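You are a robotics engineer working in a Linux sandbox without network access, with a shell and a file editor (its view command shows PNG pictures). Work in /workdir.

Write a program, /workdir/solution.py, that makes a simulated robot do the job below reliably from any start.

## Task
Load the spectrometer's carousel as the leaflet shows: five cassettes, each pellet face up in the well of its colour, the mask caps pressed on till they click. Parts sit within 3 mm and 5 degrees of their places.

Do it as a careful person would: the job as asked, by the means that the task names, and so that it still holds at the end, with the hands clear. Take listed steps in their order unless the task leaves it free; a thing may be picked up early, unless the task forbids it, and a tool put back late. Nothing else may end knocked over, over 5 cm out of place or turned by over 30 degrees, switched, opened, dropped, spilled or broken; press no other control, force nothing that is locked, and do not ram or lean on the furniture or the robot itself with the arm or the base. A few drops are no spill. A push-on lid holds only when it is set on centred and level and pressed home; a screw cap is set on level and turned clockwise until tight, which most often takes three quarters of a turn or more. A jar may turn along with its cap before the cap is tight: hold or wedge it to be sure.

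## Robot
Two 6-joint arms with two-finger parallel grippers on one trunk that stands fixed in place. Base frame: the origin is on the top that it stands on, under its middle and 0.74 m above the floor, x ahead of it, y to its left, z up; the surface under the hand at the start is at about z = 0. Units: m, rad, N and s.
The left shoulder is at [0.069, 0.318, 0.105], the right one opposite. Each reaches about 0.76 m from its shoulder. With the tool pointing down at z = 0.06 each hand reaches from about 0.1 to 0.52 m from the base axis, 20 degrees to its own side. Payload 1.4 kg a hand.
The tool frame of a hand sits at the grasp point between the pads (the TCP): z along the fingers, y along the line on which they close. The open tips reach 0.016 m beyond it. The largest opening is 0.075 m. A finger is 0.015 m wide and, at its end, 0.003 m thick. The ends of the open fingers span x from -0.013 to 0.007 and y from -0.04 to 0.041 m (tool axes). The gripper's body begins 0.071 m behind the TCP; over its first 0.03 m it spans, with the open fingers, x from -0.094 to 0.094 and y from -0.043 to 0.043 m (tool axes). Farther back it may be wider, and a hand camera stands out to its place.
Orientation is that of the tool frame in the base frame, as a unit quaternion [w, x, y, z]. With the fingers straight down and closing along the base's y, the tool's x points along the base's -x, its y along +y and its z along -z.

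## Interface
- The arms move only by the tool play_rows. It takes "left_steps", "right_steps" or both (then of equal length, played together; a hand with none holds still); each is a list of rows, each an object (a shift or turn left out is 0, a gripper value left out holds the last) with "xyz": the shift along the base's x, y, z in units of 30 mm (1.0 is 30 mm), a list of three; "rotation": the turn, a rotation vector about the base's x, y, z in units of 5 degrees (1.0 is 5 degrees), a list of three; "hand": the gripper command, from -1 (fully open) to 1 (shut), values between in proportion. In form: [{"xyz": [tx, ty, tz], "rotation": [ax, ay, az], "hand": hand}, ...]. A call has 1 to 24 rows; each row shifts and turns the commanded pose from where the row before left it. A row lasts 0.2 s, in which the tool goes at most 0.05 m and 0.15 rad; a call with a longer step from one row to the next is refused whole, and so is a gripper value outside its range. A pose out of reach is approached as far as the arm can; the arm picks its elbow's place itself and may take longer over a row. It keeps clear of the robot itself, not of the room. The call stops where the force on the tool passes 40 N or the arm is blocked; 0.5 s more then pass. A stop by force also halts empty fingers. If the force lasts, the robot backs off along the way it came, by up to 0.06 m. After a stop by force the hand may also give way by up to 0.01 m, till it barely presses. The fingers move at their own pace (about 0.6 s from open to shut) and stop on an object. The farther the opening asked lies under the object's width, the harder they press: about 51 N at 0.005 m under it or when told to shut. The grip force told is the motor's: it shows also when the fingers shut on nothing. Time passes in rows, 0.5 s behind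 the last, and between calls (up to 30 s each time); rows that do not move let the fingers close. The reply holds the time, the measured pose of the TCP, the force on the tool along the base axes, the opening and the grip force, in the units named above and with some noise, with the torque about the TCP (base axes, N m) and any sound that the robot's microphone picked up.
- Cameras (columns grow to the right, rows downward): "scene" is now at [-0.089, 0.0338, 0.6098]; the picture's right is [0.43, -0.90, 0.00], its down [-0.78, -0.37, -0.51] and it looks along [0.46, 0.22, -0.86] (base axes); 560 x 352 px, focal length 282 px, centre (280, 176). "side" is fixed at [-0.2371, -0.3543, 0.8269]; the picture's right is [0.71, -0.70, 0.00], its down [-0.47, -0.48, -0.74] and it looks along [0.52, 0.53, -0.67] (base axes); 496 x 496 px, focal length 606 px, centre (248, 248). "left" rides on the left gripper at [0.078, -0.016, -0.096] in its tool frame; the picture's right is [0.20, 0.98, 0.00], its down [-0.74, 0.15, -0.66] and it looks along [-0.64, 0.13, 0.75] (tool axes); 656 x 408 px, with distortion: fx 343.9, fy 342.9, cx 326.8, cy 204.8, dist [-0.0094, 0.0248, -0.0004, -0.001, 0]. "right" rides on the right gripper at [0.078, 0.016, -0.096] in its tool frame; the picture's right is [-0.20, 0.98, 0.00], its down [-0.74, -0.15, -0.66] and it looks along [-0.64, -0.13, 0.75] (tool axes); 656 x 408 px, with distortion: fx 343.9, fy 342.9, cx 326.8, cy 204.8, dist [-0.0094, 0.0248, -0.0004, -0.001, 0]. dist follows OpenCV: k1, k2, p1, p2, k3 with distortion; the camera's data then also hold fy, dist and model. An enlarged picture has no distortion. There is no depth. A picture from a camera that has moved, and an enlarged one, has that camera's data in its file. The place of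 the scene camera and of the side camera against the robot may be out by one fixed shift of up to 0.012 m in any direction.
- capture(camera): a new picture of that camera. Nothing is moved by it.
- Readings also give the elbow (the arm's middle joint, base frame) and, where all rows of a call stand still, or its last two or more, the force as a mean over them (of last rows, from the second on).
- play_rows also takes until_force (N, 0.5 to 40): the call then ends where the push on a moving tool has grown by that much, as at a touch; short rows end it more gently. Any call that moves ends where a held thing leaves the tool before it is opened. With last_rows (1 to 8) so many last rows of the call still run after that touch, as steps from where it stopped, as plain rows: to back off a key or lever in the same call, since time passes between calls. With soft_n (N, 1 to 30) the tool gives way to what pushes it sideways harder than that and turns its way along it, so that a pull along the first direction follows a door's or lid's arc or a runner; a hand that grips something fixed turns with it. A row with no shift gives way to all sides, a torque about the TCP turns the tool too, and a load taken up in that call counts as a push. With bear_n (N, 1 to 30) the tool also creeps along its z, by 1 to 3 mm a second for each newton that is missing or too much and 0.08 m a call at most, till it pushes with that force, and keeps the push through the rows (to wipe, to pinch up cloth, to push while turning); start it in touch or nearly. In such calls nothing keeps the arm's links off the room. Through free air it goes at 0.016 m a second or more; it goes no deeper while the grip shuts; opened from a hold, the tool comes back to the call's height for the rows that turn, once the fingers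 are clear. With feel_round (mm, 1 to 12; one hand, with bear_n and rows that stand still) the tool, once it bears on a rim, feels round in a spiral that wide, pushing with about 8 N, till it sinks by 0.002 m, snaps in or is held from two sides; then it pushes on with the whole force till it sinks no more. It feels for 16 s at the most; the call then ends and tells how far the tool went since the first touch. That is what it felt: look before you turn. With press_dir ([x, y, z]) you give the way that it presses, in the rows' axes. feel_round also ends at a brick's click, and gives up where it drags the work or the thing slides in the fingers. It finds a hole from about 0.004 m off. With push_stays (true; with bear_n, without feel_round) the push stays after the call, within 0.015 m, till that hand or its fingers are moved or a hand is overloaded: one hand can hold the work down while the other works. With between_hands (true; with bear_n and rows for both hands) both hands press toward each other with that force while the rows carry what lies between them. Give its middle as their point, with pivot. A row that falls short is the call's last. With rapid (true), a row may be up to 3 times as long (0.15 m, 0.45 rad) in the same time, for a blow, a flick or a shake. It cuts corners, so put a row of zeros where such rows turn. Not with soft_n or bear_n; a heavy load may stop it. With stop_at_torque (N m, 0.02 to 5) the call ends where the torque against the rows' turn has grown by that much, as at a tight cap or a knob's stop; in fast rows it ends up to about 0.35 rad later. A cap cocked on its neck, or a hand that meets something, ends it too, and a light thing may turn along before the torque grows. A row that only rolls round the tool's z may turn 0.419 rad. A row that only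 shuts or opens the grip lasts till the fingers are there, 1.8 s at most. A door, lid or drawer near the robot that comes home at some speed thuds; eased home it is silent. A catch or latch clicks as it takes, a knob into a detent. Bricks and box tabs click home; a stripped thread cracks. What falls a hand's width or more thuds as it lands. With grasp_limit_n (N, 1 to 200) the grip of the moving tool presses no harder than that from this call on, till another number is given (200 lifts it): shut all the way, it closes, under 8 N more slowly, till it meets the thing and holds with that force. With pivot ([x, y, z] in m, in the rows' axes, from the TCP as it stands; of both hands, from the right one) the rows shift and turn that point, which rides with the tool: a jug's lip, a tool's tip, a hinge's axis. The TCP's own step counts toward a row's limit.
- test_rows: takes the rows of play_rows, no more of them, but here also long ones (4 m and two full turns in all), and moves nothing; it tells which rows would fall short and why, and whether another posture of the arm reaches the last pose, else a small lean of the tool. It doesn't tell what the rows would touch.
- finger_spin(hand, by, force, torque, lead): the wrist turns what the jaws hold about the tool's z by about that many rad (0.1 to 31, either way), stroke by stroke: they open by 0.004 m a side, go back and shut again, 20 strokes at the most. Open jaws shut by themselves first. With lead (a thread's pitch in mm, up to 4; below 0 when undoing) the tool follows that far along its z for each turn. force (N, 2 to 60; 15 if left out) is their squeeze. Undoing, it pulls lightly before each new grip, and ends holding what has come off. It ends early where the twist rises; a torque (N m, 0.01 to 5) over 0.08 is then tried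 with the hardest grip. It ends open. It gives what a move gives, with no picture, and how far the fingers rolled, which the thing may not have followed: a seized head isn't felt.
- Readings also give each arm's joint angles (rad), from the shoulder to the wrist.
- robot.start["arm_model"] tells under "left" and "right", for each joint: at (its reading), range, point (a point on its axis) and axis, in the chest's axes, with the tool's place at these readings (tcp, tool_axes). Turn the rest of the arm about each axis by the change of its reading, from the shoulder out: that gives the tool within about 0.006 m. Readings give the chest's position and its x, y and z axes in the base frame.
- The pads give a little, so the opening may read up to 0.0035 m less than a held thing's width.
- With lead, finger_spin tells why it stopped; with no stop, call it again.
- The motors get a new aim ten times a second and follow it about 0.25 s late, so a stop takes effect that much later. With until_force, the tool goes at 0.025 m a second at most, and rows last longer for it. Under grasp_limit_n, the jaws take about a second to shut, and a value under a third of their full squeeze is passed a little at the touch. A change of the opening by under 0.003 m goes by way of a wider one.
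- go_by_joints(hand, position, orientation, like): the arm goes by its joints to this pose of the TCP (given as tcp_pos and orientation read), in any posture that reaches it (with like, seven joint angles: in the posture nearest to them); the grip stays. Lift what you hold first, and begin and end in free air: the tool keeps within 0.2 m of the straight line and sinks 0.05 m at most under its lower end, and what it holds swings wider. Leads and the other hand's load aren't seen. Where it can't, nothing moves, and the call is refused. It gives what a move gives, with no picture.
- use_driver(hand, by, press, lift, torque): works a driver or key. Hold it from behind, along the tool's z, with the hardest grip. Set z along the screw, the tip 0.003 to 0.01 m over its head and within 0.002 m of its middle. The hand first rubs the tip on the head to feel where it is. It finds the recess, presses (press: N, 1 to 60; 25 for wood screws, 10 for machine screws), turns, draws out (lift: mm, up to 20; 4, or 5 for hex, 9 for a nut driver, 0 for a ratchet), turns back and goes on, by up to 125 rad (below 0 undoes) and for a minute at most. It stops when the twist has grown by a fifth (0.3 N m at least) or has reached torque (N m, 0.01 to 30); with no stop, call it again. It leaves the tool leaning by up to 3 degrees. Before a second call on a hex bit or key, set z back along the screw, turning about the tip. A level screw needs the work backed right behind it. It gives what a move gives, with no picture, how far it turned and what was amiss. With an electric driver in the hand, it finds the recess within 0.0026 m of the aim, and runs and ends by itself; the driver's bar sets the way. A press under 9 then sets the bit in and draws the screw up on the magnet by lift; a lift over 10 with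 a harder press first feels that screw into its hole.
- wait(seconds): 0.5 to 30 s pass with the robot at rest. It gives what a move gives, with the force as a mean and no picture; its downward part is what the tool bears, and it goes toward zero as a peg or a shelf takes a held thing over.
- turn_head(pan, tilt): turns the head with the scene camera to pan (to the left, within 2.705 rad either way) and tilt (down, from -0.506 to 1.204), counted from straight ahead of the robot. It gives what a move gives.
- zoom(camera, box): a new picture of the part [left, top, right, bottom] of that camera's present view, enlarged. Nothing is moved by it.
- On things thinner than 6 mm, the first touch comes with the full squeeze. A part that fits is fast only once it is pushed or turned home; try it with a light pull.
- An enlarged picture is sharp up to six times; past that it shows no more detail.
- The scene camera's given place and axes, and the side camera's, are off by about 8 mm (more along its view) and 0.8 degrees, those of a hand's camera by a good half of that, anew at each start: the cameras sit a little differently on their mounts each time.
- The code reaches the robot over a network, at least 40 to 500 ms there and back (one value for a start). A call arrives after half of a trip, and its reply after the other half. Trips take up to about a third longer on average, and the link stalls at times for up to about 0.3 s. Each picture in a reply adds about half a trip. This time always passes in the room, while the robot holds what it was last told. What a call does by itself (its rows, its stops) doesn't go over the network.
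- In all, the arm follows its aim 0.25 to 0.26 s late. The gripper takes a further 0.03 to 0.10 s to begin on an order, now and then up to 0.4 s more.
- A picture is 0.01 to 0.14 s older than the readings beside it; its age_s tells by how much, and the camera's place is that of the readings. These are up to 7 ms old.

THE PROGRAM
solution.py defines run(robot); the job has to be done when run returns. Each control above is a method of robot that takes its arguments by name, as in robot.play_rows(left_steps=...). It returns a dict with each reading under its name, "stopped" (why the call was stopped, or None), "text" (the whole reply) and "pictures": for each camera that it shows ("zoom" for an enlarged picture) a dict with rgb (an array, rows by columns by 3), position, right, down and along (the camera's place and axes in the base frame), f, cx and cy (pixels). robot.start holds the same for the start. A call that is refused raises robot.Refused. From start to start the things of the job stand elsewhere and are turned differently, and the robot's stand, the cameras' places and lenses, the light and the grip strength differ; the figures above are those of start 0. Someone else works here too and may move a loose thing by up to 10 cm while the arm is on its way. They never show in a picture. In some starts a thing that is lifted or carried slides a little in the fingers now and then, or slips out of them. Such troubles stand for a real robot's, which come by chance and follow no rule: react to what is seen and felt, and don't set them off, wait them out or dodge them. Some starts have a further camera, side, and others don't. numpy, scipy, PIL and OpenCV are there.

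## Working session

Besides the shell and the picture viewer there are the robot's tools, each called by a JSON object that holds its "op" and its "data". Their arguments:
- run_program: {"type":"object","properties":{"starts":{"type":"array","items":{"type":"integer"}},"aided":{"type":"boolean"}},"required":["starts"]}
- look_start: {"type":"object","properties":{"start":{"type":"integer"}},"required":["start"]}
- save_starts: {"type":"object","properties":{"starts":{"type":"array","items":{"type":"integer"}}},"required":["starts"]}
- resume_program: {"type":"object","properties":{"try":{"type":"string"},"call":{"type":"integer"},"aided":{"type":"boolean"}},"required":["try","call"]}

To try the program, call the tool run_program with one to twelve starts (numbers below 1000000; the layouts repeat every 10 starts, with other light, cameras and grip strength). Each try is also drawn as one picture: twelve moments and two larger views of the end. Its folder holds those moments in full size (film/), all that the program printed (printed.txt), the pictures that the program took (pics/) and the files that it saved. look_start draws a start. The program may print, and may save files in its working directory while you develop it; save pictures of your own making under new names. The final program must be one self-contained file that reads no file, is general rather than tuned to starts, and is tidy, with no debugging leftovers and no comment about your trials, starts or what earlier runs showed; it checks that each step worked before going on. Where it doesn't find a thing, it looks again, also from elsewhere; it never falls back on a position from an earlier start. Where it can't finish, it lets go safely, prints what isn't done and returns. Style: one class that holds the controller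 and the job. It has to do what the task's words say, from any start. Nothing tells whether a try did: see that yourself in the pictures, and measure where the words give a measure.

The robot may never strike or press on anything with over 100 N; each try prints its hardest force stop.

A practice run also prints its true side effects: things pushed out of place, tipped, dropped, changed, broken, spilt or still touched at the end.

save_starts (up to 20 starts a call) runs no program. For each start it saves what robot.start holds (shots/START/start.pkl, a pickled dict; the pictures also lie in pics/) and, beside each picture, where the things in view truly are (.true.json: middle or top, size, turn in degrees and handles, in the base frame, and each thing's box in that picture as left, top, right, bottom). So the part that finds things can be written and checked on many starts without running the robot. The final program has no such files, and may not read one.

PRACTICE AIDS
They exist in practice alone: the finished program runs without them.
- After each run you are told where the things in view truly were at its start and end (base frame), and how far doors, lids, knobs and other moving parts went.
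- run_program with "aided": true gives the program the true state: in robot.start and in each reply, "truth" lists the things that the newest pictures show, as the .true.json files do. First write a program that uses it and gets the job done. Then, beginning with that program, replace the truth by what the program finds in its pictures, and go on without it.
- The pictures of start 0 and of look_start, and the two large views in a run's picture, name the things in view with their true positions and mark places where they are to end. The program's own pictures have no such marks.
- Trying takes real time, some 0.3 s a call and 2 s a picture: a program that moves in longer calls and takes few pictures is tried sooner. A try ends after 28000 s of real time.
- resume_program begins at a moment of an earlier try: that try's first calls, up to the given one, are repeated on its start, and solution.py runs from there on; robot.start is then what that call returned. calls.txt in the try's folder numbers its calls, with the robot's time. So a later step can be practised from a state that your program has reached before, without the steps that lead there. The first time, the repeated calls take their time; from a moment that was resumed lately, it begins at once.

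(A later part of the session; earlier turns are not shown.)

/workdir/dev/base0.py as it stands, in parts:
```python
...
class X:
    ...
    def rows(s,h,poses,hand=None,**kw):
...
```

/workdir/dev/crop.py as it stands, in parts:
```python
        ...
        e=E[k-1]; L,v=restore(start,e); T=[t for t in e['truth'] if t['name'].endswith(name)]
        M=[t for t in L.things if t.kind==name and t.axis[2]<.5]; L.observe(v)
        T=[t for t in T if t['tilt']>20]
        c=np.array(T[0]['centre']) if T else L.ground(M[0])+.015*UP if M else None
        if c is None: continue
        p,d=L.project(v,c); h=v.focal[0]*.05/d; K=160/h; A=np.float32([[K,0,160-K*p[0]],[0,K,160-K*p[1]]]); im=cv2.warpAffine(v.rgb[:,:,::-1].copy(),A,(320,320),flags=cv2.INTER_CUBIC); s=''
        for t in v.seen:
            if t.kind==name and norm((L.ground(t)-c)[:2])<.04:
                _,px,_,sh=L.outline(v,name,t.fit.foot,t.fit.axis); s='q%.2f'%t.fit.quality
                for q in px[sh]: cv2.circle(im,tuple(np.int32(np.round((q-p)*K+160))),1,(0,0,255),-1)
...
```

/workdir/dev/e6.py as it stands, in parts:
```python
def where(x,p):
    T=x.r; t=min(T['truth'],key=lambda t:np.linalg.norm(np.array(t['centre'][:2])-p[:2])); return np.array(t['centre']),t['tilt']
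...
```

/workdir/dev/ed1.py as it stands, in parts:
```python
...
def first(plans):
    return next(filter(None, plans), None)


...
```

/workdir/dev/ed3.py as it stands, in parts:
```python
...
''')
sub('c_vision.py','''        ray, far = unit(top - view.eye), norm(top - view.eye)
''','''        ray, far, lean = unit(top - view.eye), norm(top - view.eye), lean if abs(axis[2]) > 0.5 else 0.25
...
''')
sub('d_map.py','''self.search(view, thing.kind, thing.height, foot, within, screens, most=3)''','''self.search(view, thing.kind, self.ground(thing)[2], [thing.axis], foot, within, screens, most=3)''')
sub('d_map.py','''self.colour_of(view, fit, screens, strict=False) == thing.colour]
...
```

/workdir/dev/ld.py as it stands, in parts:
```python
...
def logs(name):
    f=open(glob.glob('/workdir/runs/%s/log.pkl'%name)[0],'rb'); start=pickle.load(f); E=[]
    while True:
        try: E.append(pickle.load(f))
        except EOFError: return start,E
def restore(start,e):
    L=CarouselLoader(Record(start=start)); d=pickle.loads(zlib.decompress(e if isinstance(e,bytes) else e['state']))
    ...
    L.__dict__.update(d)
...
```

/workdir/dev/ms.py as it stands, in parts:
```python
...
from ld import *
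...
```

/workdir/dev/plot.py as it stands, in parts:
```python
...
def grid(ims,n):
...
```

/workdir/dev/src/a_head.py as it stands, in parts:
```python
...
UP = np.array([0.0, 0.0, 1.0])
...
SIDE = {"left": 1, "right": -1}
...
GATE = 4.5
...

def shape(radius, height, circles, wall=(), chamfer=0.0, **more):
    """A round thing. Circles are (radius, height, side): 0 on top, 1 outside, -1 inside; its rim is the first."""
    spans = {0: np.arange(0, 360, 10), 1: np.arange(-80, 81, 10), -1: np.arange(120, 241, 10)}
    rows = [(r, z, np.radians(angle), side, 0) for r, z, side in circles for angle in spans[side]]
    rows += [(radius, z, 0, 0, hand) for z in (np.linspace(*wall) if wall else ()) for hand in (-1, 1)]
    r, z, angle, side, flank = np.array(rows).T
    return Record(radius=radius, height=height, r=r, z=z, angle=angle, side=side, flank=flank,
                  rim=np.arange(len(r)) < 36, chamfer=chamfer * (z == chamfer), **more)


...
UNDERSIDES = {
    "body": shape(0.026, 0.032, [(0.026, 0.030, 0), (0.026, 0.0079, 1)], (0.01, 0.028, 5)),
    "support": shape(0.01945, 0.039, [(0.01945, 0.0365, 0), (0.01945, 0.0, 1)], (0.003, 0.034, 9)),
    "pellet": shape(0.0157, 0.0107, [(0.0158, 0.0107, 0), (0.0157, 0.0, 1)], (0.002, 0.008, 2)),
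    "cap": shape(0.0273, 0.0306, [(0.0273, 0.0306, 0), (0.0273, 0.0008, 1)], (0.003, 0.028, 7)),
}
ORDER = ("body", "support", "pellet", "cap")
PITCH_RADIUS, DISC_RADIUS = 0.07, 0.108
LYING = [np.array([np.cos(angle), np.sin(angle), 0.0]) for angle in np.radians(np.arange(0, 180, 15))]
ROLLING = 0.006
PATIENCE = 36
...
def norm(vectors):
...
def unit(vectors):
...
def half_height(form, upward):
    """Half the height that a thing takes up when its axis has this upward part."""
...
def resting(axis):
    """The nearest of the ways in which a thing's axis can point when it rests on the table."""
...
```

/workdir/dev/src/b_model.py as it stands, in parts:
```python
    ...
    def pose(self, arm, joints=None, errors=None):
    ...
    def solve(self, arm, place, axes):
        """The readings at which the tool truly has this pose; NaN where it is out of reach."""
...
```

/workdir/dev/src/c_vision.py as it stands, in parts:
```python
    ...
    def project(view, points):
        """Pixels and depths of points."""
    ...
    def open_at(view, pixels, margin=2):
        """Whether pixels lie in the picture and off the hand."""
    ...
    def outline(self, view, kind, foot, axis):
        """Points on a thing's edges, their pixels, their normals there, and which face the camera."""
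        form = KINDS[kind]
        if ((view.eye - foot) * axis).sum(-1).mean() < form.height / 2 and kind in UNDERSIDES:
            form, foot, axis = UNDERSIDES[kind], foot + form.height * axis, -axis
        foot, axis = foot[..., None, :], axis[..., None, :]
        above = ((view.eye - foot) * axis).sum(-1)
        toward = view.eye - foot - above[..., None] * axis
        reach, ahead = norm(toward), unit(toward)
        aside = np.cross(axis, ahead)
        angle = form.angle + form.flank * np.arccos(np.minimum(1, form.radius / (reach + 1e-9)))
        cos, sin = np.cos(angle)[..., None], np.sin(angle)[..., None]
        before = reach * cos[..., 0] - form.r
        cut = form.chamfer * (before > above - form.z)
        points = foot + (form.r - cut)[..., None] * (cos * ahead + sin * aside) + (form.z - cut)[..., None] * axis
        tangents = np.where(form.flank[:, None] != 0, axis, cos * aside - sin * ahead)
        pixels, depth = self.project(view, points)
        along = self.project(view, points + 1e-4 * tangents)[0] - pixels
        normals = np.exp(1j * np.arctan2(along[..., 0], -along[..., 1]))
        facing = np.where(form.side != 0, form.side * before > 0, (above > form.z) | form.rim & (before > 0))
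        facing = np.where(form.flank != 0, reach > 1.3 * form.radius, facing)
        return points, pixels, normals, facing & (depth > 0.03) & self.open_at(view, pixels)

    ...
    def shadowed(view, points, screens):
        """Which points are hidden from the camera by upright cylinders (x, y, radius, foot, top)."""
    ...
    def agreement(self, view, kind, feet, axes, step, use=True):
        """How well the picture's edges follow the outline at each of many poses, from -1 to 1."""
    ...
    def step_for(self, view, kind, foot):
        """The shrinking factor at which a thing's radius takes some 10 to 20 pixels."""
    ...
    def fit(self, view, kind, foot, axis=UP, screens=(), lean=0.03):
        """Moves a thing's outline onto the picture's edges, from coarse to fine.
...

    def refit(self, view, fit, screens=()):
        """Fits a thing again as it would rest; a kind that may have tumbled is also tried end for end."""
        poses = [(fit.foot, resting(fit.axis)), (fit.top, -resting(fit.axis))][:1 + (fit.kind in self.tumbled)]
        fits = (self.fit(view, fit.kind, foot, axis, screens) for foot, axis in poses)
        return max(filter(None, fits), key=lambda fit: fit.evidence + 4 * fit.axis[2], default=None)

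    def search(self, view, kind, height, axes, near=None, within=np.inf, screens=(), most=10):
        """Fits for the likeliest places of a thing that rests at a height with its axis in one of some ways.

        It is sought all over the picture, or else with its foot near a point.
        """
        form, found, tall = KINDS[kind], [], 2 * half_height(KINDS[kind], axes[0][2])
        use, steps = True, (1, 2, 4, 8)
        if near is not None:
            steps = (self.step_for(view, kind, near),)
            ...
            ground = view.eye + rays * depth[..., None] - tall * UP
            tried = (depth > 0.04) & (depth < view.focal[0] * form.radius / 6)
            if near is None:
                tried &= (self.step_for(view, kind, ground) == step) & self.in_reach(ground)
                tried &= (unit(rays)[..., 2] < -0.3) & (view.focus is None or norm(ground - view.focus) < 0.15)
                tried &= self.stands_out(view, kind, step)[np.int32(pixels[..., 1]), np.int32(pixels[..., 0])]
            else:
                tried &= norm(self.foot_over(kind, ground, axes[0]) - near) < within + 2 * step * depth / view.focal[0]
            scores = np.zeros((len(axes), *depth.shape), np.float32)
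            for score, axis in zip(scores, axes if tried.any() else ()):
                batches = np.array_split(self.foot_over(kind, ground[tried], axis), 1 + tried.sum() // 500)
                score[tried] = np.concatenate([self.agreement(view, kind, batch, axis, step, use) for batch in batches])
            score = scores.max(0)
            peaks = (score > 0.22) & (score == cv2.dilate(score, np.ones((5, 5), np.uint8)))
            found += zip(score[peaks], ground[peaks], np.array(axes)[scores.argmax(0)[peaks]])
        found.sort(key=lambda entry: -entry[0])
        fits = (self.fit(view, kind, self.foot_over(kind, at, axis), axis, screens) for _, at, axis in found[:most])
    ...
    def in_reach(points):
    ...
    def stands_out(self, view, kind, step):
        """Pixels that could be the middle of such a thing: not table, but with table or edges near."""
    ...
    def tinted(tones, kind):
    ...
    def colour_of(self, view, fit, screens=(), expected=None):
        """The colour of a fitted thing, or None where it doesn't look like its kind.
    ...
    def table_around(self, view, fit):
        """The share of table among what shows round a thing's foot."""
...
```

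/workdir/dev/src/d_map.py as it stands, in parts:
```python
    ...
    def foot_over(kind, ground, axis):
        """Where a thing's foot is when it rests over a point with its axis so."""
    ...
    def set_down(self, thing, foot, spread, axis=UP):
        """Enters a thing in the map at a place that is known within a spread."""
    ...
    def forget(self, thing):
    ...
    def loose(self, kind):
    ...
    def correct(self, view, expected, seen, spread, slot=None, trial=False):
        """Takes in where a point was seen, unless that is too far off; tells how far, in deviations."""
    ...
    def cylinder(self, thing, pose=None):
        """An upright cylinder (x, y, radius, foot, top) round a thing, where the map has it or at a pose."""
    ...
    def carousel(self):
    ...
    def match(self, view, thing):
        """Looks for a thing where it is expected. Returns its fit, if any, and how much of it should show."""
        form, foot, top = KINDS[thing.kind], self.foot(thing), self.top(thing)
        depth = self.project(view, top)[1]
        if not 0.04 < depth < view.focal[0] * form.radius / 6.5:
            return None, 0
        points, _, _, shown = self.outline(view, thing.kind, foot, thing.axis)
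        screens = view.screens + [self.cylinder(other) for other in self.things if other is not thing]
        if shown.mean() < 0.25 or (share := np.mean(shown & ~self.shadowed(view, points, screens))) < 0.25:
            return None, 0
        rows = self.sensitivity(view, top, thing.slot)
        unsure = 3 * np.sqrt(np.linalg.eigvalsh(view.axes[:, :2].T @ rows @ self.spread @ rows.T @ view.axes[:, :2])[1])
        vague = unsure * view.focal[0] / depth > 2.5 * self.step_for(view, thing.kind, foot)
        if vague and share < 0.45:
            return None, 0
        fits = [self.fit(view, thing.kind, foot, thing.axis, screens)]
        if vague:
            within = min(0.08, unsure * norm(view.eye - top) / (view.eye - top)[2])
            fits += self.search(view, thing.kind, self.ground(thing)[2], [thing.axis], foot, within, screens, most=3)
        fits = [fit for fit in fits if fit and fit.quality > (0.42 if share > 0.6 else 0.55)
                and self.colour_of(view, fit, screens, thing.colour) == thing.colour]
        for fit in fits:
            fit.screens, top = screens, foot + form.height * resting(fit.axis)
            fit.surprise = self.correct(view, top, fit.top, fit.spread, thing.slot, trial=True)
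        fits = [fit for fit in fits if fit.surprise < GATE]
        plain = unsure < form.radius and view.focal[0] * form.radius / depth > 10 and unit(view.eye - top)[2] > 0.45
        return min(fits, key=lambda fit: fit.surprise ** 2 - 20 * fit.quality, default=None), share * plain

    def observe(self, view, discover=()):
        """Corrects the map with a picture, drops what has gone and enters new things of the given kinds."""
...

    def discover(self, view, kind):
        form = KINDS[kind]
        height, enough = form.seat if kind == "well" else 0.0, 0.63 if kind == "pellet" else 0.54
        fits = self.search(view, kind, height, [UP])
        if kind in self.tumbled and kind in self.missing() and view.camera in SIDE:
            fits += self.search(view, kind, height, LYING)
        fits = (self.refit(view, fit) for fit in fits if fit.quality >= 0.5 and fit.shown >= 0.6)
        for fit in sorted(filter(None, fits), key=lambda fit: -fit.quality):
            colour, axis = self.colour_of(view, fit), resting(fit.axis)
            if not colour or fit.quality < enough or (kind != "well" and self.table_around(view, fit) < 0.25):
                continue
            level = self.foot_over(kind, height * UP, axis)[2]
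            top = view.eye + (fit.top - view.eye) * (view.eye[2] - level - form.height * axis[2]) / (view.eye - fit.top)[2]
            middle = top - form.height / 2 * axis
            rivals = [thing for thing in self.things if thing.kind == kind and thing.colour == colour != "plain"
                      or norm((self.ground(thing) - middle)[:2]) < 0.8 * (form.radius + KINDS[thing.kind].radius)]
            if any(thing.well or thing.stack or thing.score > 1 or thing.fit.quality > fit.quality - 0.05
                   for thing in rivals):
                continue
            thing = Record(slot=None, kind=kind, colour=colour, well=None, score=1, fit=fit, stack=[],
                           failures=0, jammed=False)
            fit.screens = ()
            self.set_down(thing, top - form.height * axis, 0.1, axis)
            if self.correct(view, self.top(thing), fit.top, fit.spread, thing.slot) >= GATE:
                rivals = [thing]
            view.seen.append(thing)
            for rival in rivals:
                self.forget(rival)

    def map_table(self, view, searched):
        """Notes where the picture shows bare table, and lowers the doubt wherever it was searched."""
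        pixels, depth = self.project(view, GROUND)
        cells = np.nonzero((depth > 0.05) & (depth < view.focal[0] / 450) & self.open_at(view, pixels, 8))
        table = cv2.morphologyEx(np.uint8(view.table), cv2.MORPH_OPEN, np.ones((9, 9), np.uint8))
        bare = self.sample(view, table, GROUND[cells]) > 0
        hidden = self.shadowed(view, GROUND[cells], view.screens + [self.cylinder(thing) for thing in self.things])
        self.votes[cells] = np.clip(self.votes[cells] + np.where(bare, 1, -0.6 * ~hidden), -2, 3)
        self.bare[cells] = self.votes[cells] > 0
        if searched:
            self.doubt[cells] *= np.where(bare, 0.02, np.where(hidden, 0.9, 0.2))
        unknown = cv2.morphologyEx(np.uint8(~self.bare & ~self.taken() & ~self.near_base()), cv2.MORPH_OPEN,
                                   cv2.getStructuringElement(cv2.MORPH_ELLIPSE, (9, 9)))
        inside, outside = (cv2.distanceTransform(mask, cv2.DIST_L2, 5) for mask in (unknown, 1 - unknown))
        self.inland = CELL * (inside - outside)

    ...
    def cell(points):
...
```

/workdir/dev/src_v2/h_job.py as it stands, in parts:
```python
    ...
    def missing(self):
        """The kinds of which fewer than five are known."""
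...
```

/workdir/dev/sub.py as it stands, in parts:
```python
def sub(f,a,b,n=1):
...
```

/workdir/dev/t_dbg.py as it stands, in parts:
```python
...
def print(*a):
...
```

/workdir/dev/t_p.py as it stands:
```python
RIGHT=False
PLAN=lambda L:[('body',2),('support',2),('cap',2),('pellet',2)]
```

```bash
cd /workdir/dev; export OMP_NUM_THREADS=1 OPENBLAS_NUM_THREADS=1; rm -rf src_v3; cp -r src src_v3; python - <<'E'
from sub import sub
s=open('src/a_head.py').read()
a=s.index('def shape('); b=s.index('ORDER = (')
s=s[:a]+'''def shape(radius, height, circles, under=None, wall=(), chamfer=0.0, **more):
    """A round thing, with points on its edges as seen from above and, turned over, from below.

    Circles are (radius, height, side): 0 on top, 1 outside, -1 inside; its rim is the first.
    """
    spans = {0: np.arange(0, 360, 10), 1: np.arange(-80, 81, 10), -1: np.arange(120, 241, 10)}
    flank = np.linspace(*wall) if wall else np.zeros(0)
    r, z, angle, side, flank = np.moveaxis([
        [(r, z, np.radians(angle), side, 0) for r, z, side in edges for angle in spans[side]]
        + [(radius, z, 0, 0, hand) for z in heights for hand in (-1, 1)]
        for edges, heights in ((circles, flank), (under or circles, height - flank))], -1, 0)
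    return Record(radius=radius, height=height, edges=np.array([r, z, chamfer * (z == chamfer)]), angle=angle[0],
                  side=side[0], flank=flank[0], rim=np.arange(r.shape[1]) < 36, **more)


# face: radius at which the colour shows; hold: height of the fingertips on the part; drag: the push
# (N) under which it slides without tipping; entries and seat: heights of its foot in the carousel
# where it meets a guide and where it rests.
KINDS = {
    "well": shape(0.033, 0.008, [(0.033, 0.008, 0), (0.0285, 0.008, 0), (0.0265, 0.006, -1), (0.033, 0.0, 1)],
                  face=0.031, seat=0.022),
    "body": shape(0.026, 0.032, [(0.02255, 0.032, 0), (0.02085, 0.032, 0), (0.026, 0.0241, 1), (0.026, 0.002, 1)],
                  [(0.026, 0.03, 0), (0.024, 0.032, 0), (0.026, 0.0079, 1), (0.02255, 0.0, 1)],
                  (0.004, 0.022, 5), 0.002, face=0.0217, hold=0.011, drag=0.4, entries=[0.030], seat=0.022),
    "support": shape(0.01945, 0.039, [(0.01945, 0.039, 0), (0.01745, 0.039, 0), (0.01945, 0.0025, 1)],
                     [(0.01945, 0.0365, 0), (0.017, 0.039, 0), (0.01945, 0.0, 1)],
                     (0.005, 0.036, 9), 0.0025, face=0.008, hold=0.0295, drag=1.0, entries=[0.054], seat=0.026),
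    "pellet": shape(0.0157, 0.0107, [(0.0157, 0.0107, 0), (0.0158, 0.0054, 1)], [(0.0158, 0.0107, 0), (0.0157, 0.0, 1)],
                    (0.006, 0.01, 2), face=0.008, hold=0.0035, drag=6.0, entries=[0.065], seat=0.062),
    "cap": shape(0.0273, 0.0306, [(0.0273, 0.0306, 0), (0.0146, 0.0306, 0), (0.0273, 0.0008, 1)],
                 [(0.0273, 0.0306, 0), (0.0255, 0.0306, 0), (0.0273, 0.0, 1)],
                 (0.003, 0.028, 7), face=0.021, hold=0.012, drag=2.0, entries=[0.067, 0.054], seat=0.046),
}
'''+s[b:]
open('src/a_head.py','w').write(s)
sub('c_vision.py','''        if ((view.eye - foot) * axis).sum(-1).mean() < form.height / 2 and kind in UNDERSIDES:
            form, foot, axis = UNDERSIDES[kind], foot + form.height * axis, -axis
        foot, axis = foot[..., None, :], axis[..., None, :]
''','''        below = ((view.eye - foot) * axis).sum(-1, keepdims=True) < form.height / 2
        r, z, chamfer = form.edges[:, np.int32(below[..., 0])]
        foot, axis = (foot + below * form.height * axis)[..., None, :], np.where(below, -axis, axis)[..., None, :]
''')
sub('c_vision.py','''        before = reach * cos[..., 0] - form.r
        cut = form.chamfer * (before > above - form.z)
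        points = foot + (form.r - cut)[..., None] * (cos * ahead + sin * aside) + (form.z - cut)[..., None] * axis
''','''        before = reach * cos[..., 0] - r
        cut = chamfer * (before > above - z)
        points = foot + (r - cut)[..., None] * (cos * ahead + sin * aside) + (z - cut)[..., None] * axis
''')
sub('c_vision.py','(above > form.z) | form.rim','(above - z > 0.12 * reach) | form.rim')
s=open('src/c_vision.py').read()
a=s.index('    def search('); b=s.index('            scores = np.zeros((len(axes)')
s=s[:a]+'''    def search(self, view, kind, axes, anchor, normal=UP, within=None, screens=(), most=10):
        """Fits for the likeliest places of a thing that rests with its axis in one of some ways.

        It is sought on a plane through an anchor: all over the picture, or else within some pixels of that point.
        """
        form, found, tall = KINDS[kind], [], 2 * half_height(KINDS[kind], axes[0][2]) * UP
        use, steps = True, (1, 2, 4, 8)
        if within:
            steps, foot = (self.step_for(view, kind, anchor),), self.foot_over(kind, anchor, axes[0])
            use = ~self.shadowed(view, self.outline(view, kind, foot, axes[0])[0], screens)
        for step in steps:
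            pixels = np.dstack(np.meshgrid(*(np.arange(0, size, 1.5 * step) for size in view.size)))
            rays = np.dstack([(pixels - view.centre) / view.focal, np.ones(pixels.shape[:2])]) @ view.axes.T
            depth = (view.eye - anchor - tall) @ normal / np.maximum(-rays @ normal, 1e-6)
            ground = view.eye + rays * depth[..., None] - tall
            tried = (depth > 0.04) & (depth < view.focal[0] * form.radius / 6)
            if within:
                tried &= norm(pixels - self.project(view, anchor + tall)[0]) < within + 2 * step
                tried &= norm(ground - anchor) < 0.08
            else:
                tried &= (self.step_for(view, kind, ground) == step) & self.in_reach(ground)
                tried &= (unit(rays)[..., 2] < -0.3) & (view.focus is None or norm(ground - view.focus) < 0.15)
                tried &= self.stands_out(view, kind, step)[np.int32(pixels[..., 1]), np.int32(pixels[..., 0])]
'''+s[b:]
open('src/c_vision.py','w').write(s)
sub('d_map.py','''        unsure = 3 * np.sqrt(np.linalg.eigvalsh(view.axes[:, :2].T @ rows @ self.spread @ rows.T @ view.axes[:, :2])[1])
        vague = unsure * view.focal[0] / depth > 2.5 * self.step_for(view, thing.kind, foot)
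''','''        spread = rows @ self.spread @ rows.T + np.eye(3) * 0.0005 ** 2
        unsure = 3 * np.sqrt(np.linalg.eigvalsh(view.axes[:, :2].T @ spread @ view.axes[:, :2])[1])
        within = unsure * view.focal[0] / depth
        vague = within > 2.5 * self.step_for(view, thing.kind, foot)
''')
sub('d_map.py','''            within = min(0.08, unsure * norm(view.eye - top) / (view.eye - top)[2])
            fits += self.search(view, thing.kind, self.ground(thing)[2], [thing.axis], foot, within, screens, most=3)
''','''            normal = unit(np.linalg.solve(spread, view.eye - top))
            fits += self.search(view, thing.kind, [thing.axis], self.ground(thing), normal, within, screens, most=3)
''')
sub('d_map.py','self.search(view, kind, height, [UP])','self.search(view, kind, [UP], height * UP)')
sub('d_map.py','self.search(view, kind, height, LYING)','self.search(view, kind, LYING, height * UP)')
E
python ms.py 029_start19 16 17 | sed 's/array//g'; python ms.py 029_start10 18 19 20 23 25 | sed 's/array//g' | grep -E "body \[ ?(2[0-4][0-9]|[0-4][0-9])\.[0-9] +5"; python ms.py 028_start19 18 20 21 22 | sed 's/array//g' | grep -E "support \[ ?3[0-9.]+ -3"
```

```text
16 body [112.9 108.6   0. ] share 0.00 CHOSEN q0.67 [('0.22', ([-4.8,  4.1, -0.7]), 's2.1', 'plain'), ('0.67', ([-6.5,  3.6, 10.9]), 's3.6', 'plain')]
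16 support [224.6 133.6   0. ] share 0.00 CHOSEN q0.86 [('0.25', ([-5.9, -6. ,  2.8]), 's2.5', None), ('0.86', ([-6.4,  3.2, -1.5]), 's1.7', 'plain'), ('0.25', ([41. , 19.8,  6.2]), 's8.3', None), ('0.29', ([19.7, 36.7,  6.3]), 's8.1', None)]
17 body [112.8 109.6   0. ] share 0.86 none [('0.24', ([-3. , -3.9,  0.5]), 's1.2', 'plain'), ('0.69', ([-4.6,  3.3,  7.7]), 's5.1', 'plain')]
17 support [226.1 156.5   0. ] share 0.00 CHOSEN q0.56 [('0.73', ([-12.4, -20. ,   6.6]), 's5.1', 'plain'), ('0.56', ([ -7.2, -10.1,   0.6]), 's3.5', 'plain')]
18 body [225.3 579.6  26. ] share 0.00 CHOSEN q0.75 [('0.75', ([-2.7,  3.9,  2.1]), 's1.1', 'plain')]
20 body [231.2 592.7  26. ] share 0.00 CHOSEN q0.64 [('0.08', ([-0.5,  1.7, -0.5]), 's0.3', 'plain'), ('0.64', ([-11.3,  -8.2,   2.9]), 's3.0', 'plain')]
23 body [ 30.6 570.2  32. ] share 0.71 CHOSEN q0.47 [('0.47', ([ 1. , -2.8,  1.7]), 's0.9', 'plain'), ('0.47', ([ 1. , -3. ,  2.6]), 's1.4', 'plain')]
25 body [ 30.3 570.   32. ] share 0.97 CHOSEN q0.59 [('0.59', ([1. , 2.2, 2.2]), 's2.3', 'plain')]
18 support [ 322.9 -321.5   19.4] share 0.00 CHOSEN q0.92 [('0.50', ([-0.2, -1.5,  1.2]), 's0.5', 'plain'), ('0.92', ([-3.8, -1.8,  0.7]), 's0.6', 'plain'), ('0.44', ([15.8, -1.2,  2.4]), 's2.1', 'plain'), ('0.37', ([ -3.9, -10.2,  -0.4]), 's1.4', 'plain')]
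20 support [ 317.5 -321.3   19.4] share 0.49 CHOSEN q0.81 [('0.44', ([-1.6, -1.8,  1.1]), 's0.5', 'plain'), ('0.81', ([ 8. , -0.9, -1.6]), 's1.5', 'plain'), ('0.46', ([-1.6, -1.9,  1.2]), 's0.6', 'plain'), ('0.53', ([16.9, -1.5,  2.3]), 's3.0', 'plain')]
21 support [ 317.5 -321.4   19.4] share 1.00 CHOSEN q0.85 [('0.85', ([ 7.4, -1.7, -0.6]), 's1.3', 'plain'), ('0.85', ([ 7.4, -1.8, -0.4]), 's1.3', 'plain'), ('0.26', ([  6.9, -16.8,  -0.2]), 's3.0', 'plain')]
```

```bash
cd /workdir/dev; export OMP_NUM_THREADS=1 OPENBLAS_NUM_THREADS=1; python - <<'E'
s=open('crop.py').read()
s=s.replace("L.observe(v)\n","eye=v.eye; fits={}; m0=L.match\n        def m(view,x):\n            f,s=m0(view,x)\n            if f: fits[id(x)]=L.outline(view,x.kind,f.foot,f.axis)\n            return f,s\n        L.match=m; L.observe(v)\n").replace("L.outline(v,name,t.fit.foot,t.fit.axis)","fits[id(t)]").replace("h=v.focal[0]*.05/d","h=v.focal[0]*.045/d")
open('crop.py','w').write(s)
E
python crop.py 029_start10:18,19,20,23,25:body 028_start19:18,20,21:support 028_start10:24,25:support
```

```text
(no output)
```

View /tmp/a.png

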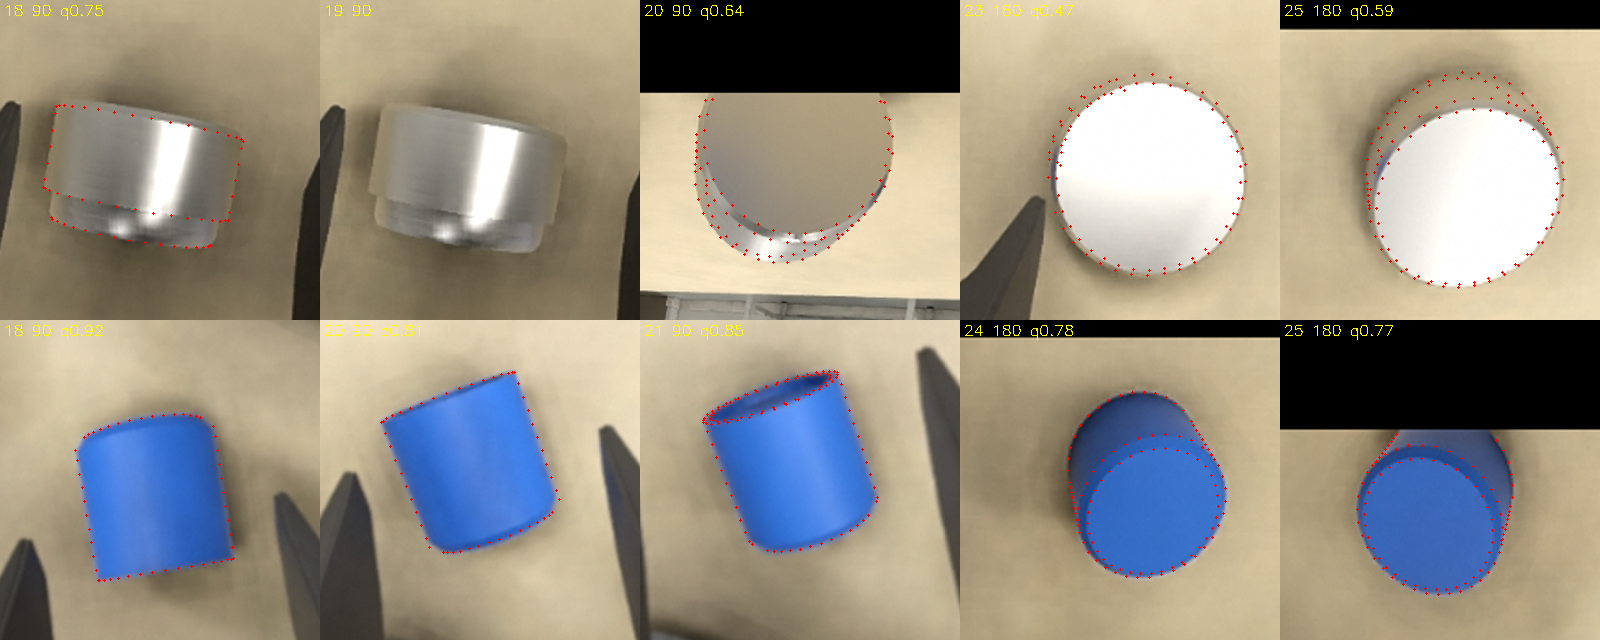

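```bash
cd /workdir/dev; export OMP_NUM_THREADS=1 OPENBLAS_NUM_THREADS=1; python - <<'E'
from sub import sub
sub('a_head.py','[(0.026, 0.03, 0), (0.024, 0.032, 0), (0.026','[(0.0244, 0.032, 0), (0.0244, 0.032, 0), (0.026')
s=open('src/d_map.py').read()
a=s.index('    def discover('); b=s.index('    def map_table(')
s=s[:a]+'''    def sightings(self, view, kind):
        """What a picture shows of a kind, as fits with the heights that they rest at.

        A part that has been dropped may lie any way up, and also on the carousel.
        """
        height = KINDS[kind].seat if kind == "well" else 0.0
        found = [(fit, height) for fit in self.search(view, kind, [UP], height * UP)]
        if kind in self.tumbled and kind in self.missing() and view.camera in SIDE and "well" not in self.missing():
            found += [(fit, 0.0) for fit in self.search(view, kind, [-UP], 0 * UP) + self.search(view, kind, LYING, 0 * UP)]
            for height, axes in product(PERCHES, ([UP], LYING)):
                fits = self.search(view, kind, axes, np.r_[self.carousel()[:2], height], within=view.size[0], most=6)
                found += [(fit, None) for fit in fits]
        found = ((self.refit(view, fit), height) for fit, height in found if fit.quality >= 0.5 and fit.shown >= 0.6)
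        return sorted(((fit, height) for fit, height in found if fit), key=lambda entry: -entry[0].quality)

    def credible(self, view, fit, height):
        """Whether a fit is good enough for a new thing; the odder its pose, the more is asked of it."""
        x, y, _, low, _ = self.cylinder(fit, (fit.foot, fit.axis))
        enough = 0.63 if fit.kind == "pellet" else 0.54
        if height is None:
            return fit.quality > enough + 0.16 and low > 0.016 and norm((x, y) - self.carousel()[:2]) < DISC_RADIUS
        if fit.axis[2] < 0.5:
            inland = self.inland[self.cell(np.array([x, y]))]
            return fit.quality > enough + 0.08 and self.table_around(view, fit) > 0.45 and inland < -0.02
        return fit.quality > enough and (fit.kind == "well" or self.table_around(view, fit) > 0.25)

    def discover(self, view, kind):
        form = KINDS[kind]
        for fit, height in self.sightings(view, kind):
            colour, axis, top = self.colour_of(view, fit), resting(fit.axis), fit.top
            if not colour or not self.credible(view, fit, height):
                continue
            if height is not None:
                level = self.foot_over(kind, height * UP, axis)[2] + form.height * axis[2]
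                top = view.eye + (top - view.eye) * (view.eye[2] - level) / (view.eye - top)[2]
            middle = top - form.height / 2 * axis
            rivals = [thing for thing in self.things if thing.kind == kind and thing.colour == colour != "plain"
                      or (height is not None or thing.kind == kind)
                      and norm((self.ground(thing) - middle)[:2]) < 0.8 * (form.radius + KINDS[thing.kind].radius)]
            if any(thing.well or thing.stack or thing.score > 1 or thing.fit.quality > fit.quality - 0.05
                   for thing in rivals):
                continue
            thing = Record(slot=None, kind=kind, colour=colour, well=None, score=1, fit=fit, stack=[],
                           failures=0, jammed=False)
            fit.screens = ()
            self.set_down(thing, top - form.height * axis, 0.1, axis)
            if self.correct(view, self.top(thing), fit.top, fit.spread, thing.slot) >= GATE:
                rivals = [thing]
            view.seen.append(thing)
            for rival in rivals:
                self.forget(rival)

'''+s[b:]
open('src/d_map.py','w').write(s)
sub('a_head.py','ROLLING = 0.006','PERCHES = (0.024, 0.04, 0.06)\nROLLING = 0.006')
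sub('c_vision.py','norm(ground - anchor) < 0.08','norm(ground - anchor) < DISC_RADIUS')
E
sed -i 's/RIGHT=False/RIGHT=True/' t_p.py; cat > dv.py <<'E'
"""dv.py run:views:kind : forgets the fallen thing of a kind and rediscovers it"""
from ld import *
for a in sys.argv[1:]:
    run,ks,kind=a.split(':'); start,E=logs(run)
    for k in map(int,ks.split(',')):
        L,v=restore(start,E[k-1]); L.things=[t for t in L.things if not(t.kind==kind and t.axis[2]<.5)]; L.tumbled.add(kind); old=list(L.things)
        if kind not in L.missing(): L.missing=lambda:[kind]
        t0=time.time(); L.observe(v,[kind])
        print(run,k,'%.1fs'%(time.time()-t0),[(L.ground(t)*1e3,t.axis,'q%.2f'%t.fit.quality) for t in L.things if t not in old],'truth',[(np.array(t['centre'])*1e3,t['tilt']) for t in E[k-1]['truth'] if t['name'].endswith(kind) and t['tilt']>20])
E
python dv.py 029_start10:18,20,23,25,26:body 028_start19:18,20,21,22,24,25:support 028_start10:18,20,23,24,25:support | sed 's/array//g'
```

```text
029_start10 18 1.7s [] truth [(([211., 586.,  26.]), 90)]
029_start10 20 0.6s [] truth [(([211., 586.,  26.]), 90)]
029_start10 23 1.6s [(([ 31.5, 567.2,   0. ]), ([-0., -0., -1.]), 'q0.81')] truth [(([ 35., 562.,  16.]), 180)]
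029_start10 25 3.2s [(([ 31.6, 569.8,   0. ]), ([-0., -0., -1.]), 'q0.86')] truth [(([ 35., 562.,  16.]), 180)]
029_start10 26 0.5s [] truth [(([ 35., 562.,  16.]), 180)]
028_start19 18 0.9s [] truth [(([ 323., -337.,   20.]), 90)]
028_start19 20 4.9s [] truth [(([ 323., -337.,   20.]), 90)]
028_start19 21 4.3s [(([ 323.5, -342.7,   -0. ]), ([ 0., -1., -0.]), 'q0.85')] truth [(([ 323., -337.,   20.]), 90)]
028_start19 22 7.3s [] truth [(([ 323., -337.,   20.]), 90)]
028_start19 24 1.3s [] truth [(([ 323., -337.,   20.]), 90)]
028_start19 25 7.3s [] truth [(([ 323., -337.,   20.]), 90)]
028_start10 18 1.2s [] truth [(([224., 577.,  20.]), 90)]
028_start10 20 1.6s [] truth [(([224., 577.,  20.]), 90)]
028_start10 23 0.4s [] truth [(([239., 542.,  20.]), 180)]
028_start10 24 4.3s [(([238. , 548.5,   0. ]), ([-0., -0., -1.]), 'q0.78')] truth [(([239., 542.,  20.]), 180)]
028_start10 25 1.1s [] truth [(([239., 542.,  20.]), 180)]
```

```bash
cd /workdir/dev; export OMP_NUM_THREADS=1 OPENBLAS_NUM_THREADS=1; cat > dv2.py <<'E'
"""dv2.py run:views:kind : candidates near the fallen thing and why they fail"""
from ld import *
for a in sys.argv[1:]:
    run,ks,kind=a.split(':'); start,E=logs(run)
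    for k in map(int,ks.split(',')):
        L,v=restore(start,E[k-1]); M=[L.ground(t) for t in L.things if t.kind==kind and t.axis[2]<.5]; L.things=[t for t in L.things if not(t.kind==kind and t.axis[2]<.5)]; L.tumbled.add(kind); L.missing=lambda:[kind]; L.observe(v)
        c=([np.array(t['centre']) for t in E[k-1]['truth'] if t['name'].endswith(kind) and t['tilt']>20]+M)[0]; p,d=L.project(v,c); st=L.step_for(v,kind,c*(1,1,0))
        inside=L.open_at(v,p); print(run,k,'px',p,'step',st,'stands',inside and L.stands_out(v,kind,st)[int(p[1]),int(p[0])])
        raw=[f for f in L.search(v,kind,LYING,0*UP)+L.search(v,kind,[-UP],0*UP) if norm((f.top+f.foot)[:2]/2-c[:2])<.03]; print('   raw',['%.2f/%.2f'%(f.quality,f.shown) for f in raw])
        for f,h in [(f,h) for f,h in L.sightings(v,kind) if norm((f.top+f.foot)[:2]/2-c[:2])<.03][:3]:
            x,y,_,low,_=L.cylinder(f,(f.foot,f.axis)); print('   h',h,'q%.2f ev %d'%(f.quality,f.evidence),f.axis,'low %.1f'%(low*1e3),L.colour_of(v,f),'around %.2f inland %.3f'%(L.table_around(v,f),L.inland[L.cell(np.array([x,y]))]))
E
python dv2.py 029_start10:18:body 028_start19:18,20,22,24,25:support 028_start10:18,20:support
```

```text
029_start10 18 px [321.1 176. ] step 4 stands True
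   raw ['0.39/0.62']
028_start19 18 px [333.7 133.3] step 2 stands True
   raw ['0.83/0.49', '0.54/0.49', '0.46/0.49', '0.23/0.74', '0.22/0.94']
028_start19 20 px [330.1 169.9] step 2 stands True
   raw ['0.67/0.49', '0.44/0.49', '0.50/0.49', '0.52/0.49', '0.40/0.49', '0.36/0.93', '0.34/0.93', '0.29/0.86', '0.35/0.74']
028_start19 22 px [389.4 146.3] step 2 stands True
   raw ['0.49/0.40', '0.53/0.40', '0.38/0.81', '0.23/0.66', '0.42/0.82']
028_start19 24 px [407.4  47.5] step 2 stands True
   raw ['0.79/0.49', '0.22/0.98', '0.22/0.86']
028_start19 25 px [262.1  79.2] step 2 stands True
   raw ['0.60/0.49', '0.37/0.49', '0.35/0.46', '0.24/0.98', '0.29/0.98', '0.34/0.98']
028_start10 18 px [327.5 141.6] step 2 stands True
   raw ['0.92/0.49', '0.52/0.41', '0.35/0.49', '0.19/0.67', '0.23/0.66']
028_start10 20 px [313.7 168.7] step 2 stands True
   raw ['0.75/0.49', '0.35/1.00', '0.35/0.49', '0.50/0.49', '0.26/0.96', '0.40/0.93', '0.27/0.74', '0.33/0.90']
```

```bash
cd /workdir/dev; export OMP_NUM_THREADS=1 OPENBLAS_NUM_THREADS=1; python - <<'E'
from sub import sub
sub('d_map.py','''        found = ((self.refit(view, fit), height) for fit, height in found if fit.quality >= 0.5 and fit.shown >= 0.6)
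''','''        found = ((self.refit(view, fit), height) for fit, height in found
                 if fit.quality >= 0.5 and fit.shown >= 0.4 + 0.2 * abs(fit.axis[2]))
''')
sub('a_head.py','np.radians(np.arange(0, 180, 15))]','np.radians(np.arange(0, 360, 13.3333))]')
E
python dv2.py 029_start10:18,19:body 028_start19:18,20,22,24,25:support 028_start10:18,20:support | cut -c1-150
```

```text
029_start10 18 px [321.1 176. ] step 4 stands True
   raw ['0.39/0.62']
029_start10 19 px [318.1 175.1] step 4 stands True
   raw ['0.44/0.62']
028_start19 18 px [333.7 133.3] step 2 stands True
   raw ['0.90/0.49', '0.38/0.49', '0.46/0.49', '0.38/0.49', '0.42/0.42', '0.51/0.40', '0.23/0.74', '0.22/0.94']
   h 0.0 q0.94 ev 46 [ 0. -1. -0.] low 1.0 plain around 0.87 inland -0.196
028_start19 20 px [330.1 169.9] step 2 stands True
   raw ['0.81/0.49', '0.54/0.49', '0.50/0.49', '0.53/0.46', '0.56/0.49', '0.36/0.93', '0.34/0.93', '0.29/0.86', '0.35/0.74']
   h 0.0 q0.85 ev 36 [ 0.  -1.  -0.1] low -1.5 plain around 1.00 inland -0.198
   h 0.0 q0.54 ev 4 [-0.  1.  0.] low -1.6 plain around 1.00 inland -0.190
   h 0.0 q0.52 ev 2 [-0.1  1.   0.2] low -6.3 plain around 0.93 inland -0.196
028_start19 22 px [389.4 146.3] step 2 stands True
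   raw ['0.81/0.40', '0.47/0.40', '0.47/0.46', '0.38/0.81', '0.23/0.66', '0.42/0.82']
028_start19 24 px [407.4  47.5] step 2 stands True
   raw ['0.81/0.49', '0.32/0.76', '0.40/1.00', '0.40/0.39', '0.22/0.98', '0.22/0.86']
   h 0.0 q0.71 ev 45 [ 0. -1. -0.] low -1.2 plain around 0.45 inland -0.212
028_start19 25 px [262.1  79.2] step 2 stands True
   raw ['0.63/0.49', '0.35/0.49', '0.24/0.98', '0.29/0.98', '0.34/0.98']
   h 0.0 q0.83 ev 34 [ 0. -1. -0.] low -2.2 plain around 1.00 inland -0.212
028_start10 18 px [327.5 141.6] step 2 stands True
   raw ['0.87/0.49', '0.42/0.40', '0.19/0.67', '0.23/0.66']
   h 0.0 q0.94 ev 46 [-0.8  0.6  0. ] low -0.1 plain around 0.79 inland -0.300
028_start10 20 px [313.7 168.7] step 2 stands True
   raw ['0.73/0.49', '0.46/0.49', '0.54/0.49', '0.40/0.49', '0.26/0.96', '0.40/0.93', '0.27/0.74', '0.33/0.90']
   h 0.0 q0.77 ev 28 [ 0.8 -0.6  0. ] low -0.8 plain around 0.94 inland -0.300
   h 0.0 q0.56 ev 6 [-0.8  0.7 -0.1] low 5.0 plain around 1.00 inland -0.302
```

```bash
cd /workdir/dev; export OMP_NUM_THREADS=1 OPENBLAS_NUM_THREADS=1; python - <<'E'
from sub import sub
s=open('src/c_vision.py').read()
a=s.index('    def refit('); b=s.index('    def search(')
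s=s[:a]+'''    def refit(self, view, fit, screens=()):
        """Fits a thing again as it would rest. A kind that may have tumbled is also tried end for end, and rolled."""
        axis, middle, half = resting(fit.axis), (fit.foot + fit.top) / 2, KINDS[fit.kind].height / 2
        rolls = np.unique(np.outer(np.arange(-2, 3) * ROLLING, np.cross(axis, UP)), axis=0)
        fits = (self.fit(view, fit.kind, middle + roll - half * way, way, screens)
                for roll in rolls for way in (axis, -axis)[:1 + (fit.kind in self.tumbled)])
        return max(filter(None, fits), key=lambda fit: fit.evidence + 4 * fit.axis[2], default=None)

'''+s[b:]
open('src/c_vision.py','w').write(s)
sub('d_map.py','if fit.quality >= 0.5 and fit.shown >= 0.4 + 0.2 * abs(fit.axis[2]))','if fit.quality >= 0.35 + 0.15 * abs(fit.axis[2]) and fit.shown >= 0.4 + 0.2 * abs(fit.axis[2]))')
E
python dv2.py 029_start10:18,19:body  028_start10:20:support | cut -c1-150
cat > ud.py <<'E'
"""ud.py kind run...: evidence for both ends at each sighting of a thing near the hand"""
from ld import *
kind=sys.argv[1]
for run in sys.argv[2:]:
    start,E=logs(run); out=[]
    for k,e in enumerate(E):
        if e['cam']=='scene' or e['tag'] not in('pick','aside'): continue
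        d=pickle.loads(zlib.decompress(e['state'])); 
        if not any(t.kind==kind and t.well is None for t in d['things']): continue
        L,v=restore(start,e); T=[t for t in L.loose(kind) if abs(t.axis[2])>.5 and norm((L.foot(t)-L.pose(v.camera)[0])[:2])<.07]
        if not T: continue
        L.observe(v)
        for t in T:
            if t in v.seen:
                m=(t.fit.foot+t.fit.top)/2; h=KINDS[kind].height/2; F=[L.fit(v,kind,m-h*a,a,t.fit.screens) for a in(UP,-UP)]
                if all(F): out.append('%s%d/%d(%+.0f/%+.0f)'%('' if t.axis[2]>0 else 'INV',F[0].evidence,F[1].evidence,*[1e3*((f.top+f.foot)[2]/2-h) for f in F]))
    print(run,' '.join(out))
E
python ud.py support 026_start10 026_start18 026_start19 028_start10; python ud.py body 026_start10 026_start18 029_start10
```

```text
029_start10 18 px [321.1 176. ] step 4 stands True
   raw ['0.39/0.62']
029_start10 19 px [318.1 175.1] step 4 stands True
   raw ['0.44/0.62']
028_start10 20 px [313.7 168.7] step 2 stands True
   raw ['0.73/0.49', '0.46/0.49', '0.54/0.49', '0.40/0.49', '0.26/0.96', '0.40/0.93', '0.27/0.74', '0.33/0.90']
   h 0.0 q0.79 ev 30 [-0.8  0.6 -0.1] low -1.1 plain around 0.88 inland -0.300
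   h 0.0 q0.77 ev 28 [ 0.8 -0.6  0. ] low -0.7 plain around 0.94 inland -0.300
   h 0.0 q0.63 ev 14 [0.6 0.8 0.1] low -6.4 plain around 0.88 inland -0.300
026_start10 101/71(-0/+2) 91/67(-0/+2) 87/57(-0/+2) 73/41(-0/+2) 87/51(-0/+2) 73/53(-0/+2) 85/53(-0/+2)
026_start18 93/67(-0/+3) 87/46(-0/+2) 87/77(-0/+2) 68/46(-0/+2) 55/25(+0/+1)
026_start19 77/63(+0/+3) 77/75(-0/+2) 81/57(+0/+3) 77/79(+0/+2) 58/43(-1/+2)
028_start10 62/18(+0/+2) INV26/35(-0/-0) INV24/39(-0/-0) INV35/59(-4/-1) INV35/52(-4/-1)
026_start10 52/18(-2/-10) 92/-2(-0/-3) 90/26(-0/-4) 86/54(-0/-6) 80/56(-1/-5)
026_start18 98/14(+1/-4) 92/44(+0/-4) 90/56(+0/-4) 88/-6(+0/-4) 63/23(-0/-2) 72/-8(+0/-2) 100/4(+0/-6)
029_start10 59/-12(+0/-1) INV6/62(+14/+2) INV2/62(+15/+3) INV-20/80(+3/+2)
```

```bash
cd /workdir/dev; export OMP_NUM_THREADS=1 OPENBLAS_NUM_THREADS=1; cat > t1.py <<'E'
from ld import *
start,E=logs('029_start10'); L,v=restore(start,E[17]); L.observe(v); t=[t for t in L.things if t.axis[2]<.5][0]; f=t.fit
print(f.quality,f.shown,f.axis,L.ground(t)*1e3)
np.set_printoptions(precision=2)
side=np.cross(t.axis,UP); foot=L.foot(t)
for step in(4,2):
    print(step,np.array([[L.agreement(v,'body',(foot+a*side+b*t.axis)[None],t.axis,step)[0] for a in np.arange(-3,4)*.002] for b in np.arange(-1,2)*.002]))
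p=np.int32(L.project(v,L.ground(t)+.052*UP)[0]); print(p,L.stands_out(v,'body',4)[p[1],p[0]],L.step_for(v,'body',L.ground(t)),L.step_for(v,'body',foot))
ims=[]
for step in(4,2):
    F=L.level(v,step).field; ims.append(cv2.resize(cv2.cvtColor(np.uint8(abs(F)*255),cv2.COLOR_GRAY2BGR),(656,408)))
ims.append(np.uint8(np.dstack([L.stands_out(v,'body',4),L.tinted(v.tone,'body'),v.table]))*255)
cv2.imwrite('/tmp/a.png',grid(ims,3))
E
python t1.py
```

```text
0.780952380952381 0.9051724137931034 [0. 0. 1.] [212.5 589.2   0. ]
4 [[0.   0.02 0.01 0.01 0.   0.   0.  ]
 [0.04 0.06 0.07 0.06 0.05 0.06 0.06]
 [0.09 0.11 0.11 0.13 0.13 0.12 0.12]]
2 [[0.03 0.05 0.06 0.06 0.07 0.03 0.06]
 [0.03 0.04 0.05 0.05 0.1  0.07 0.1 ]
 [0.02 0.04 0.03 0.04 0.09 0.04 0.09]]
[320 178] True 4 4
```

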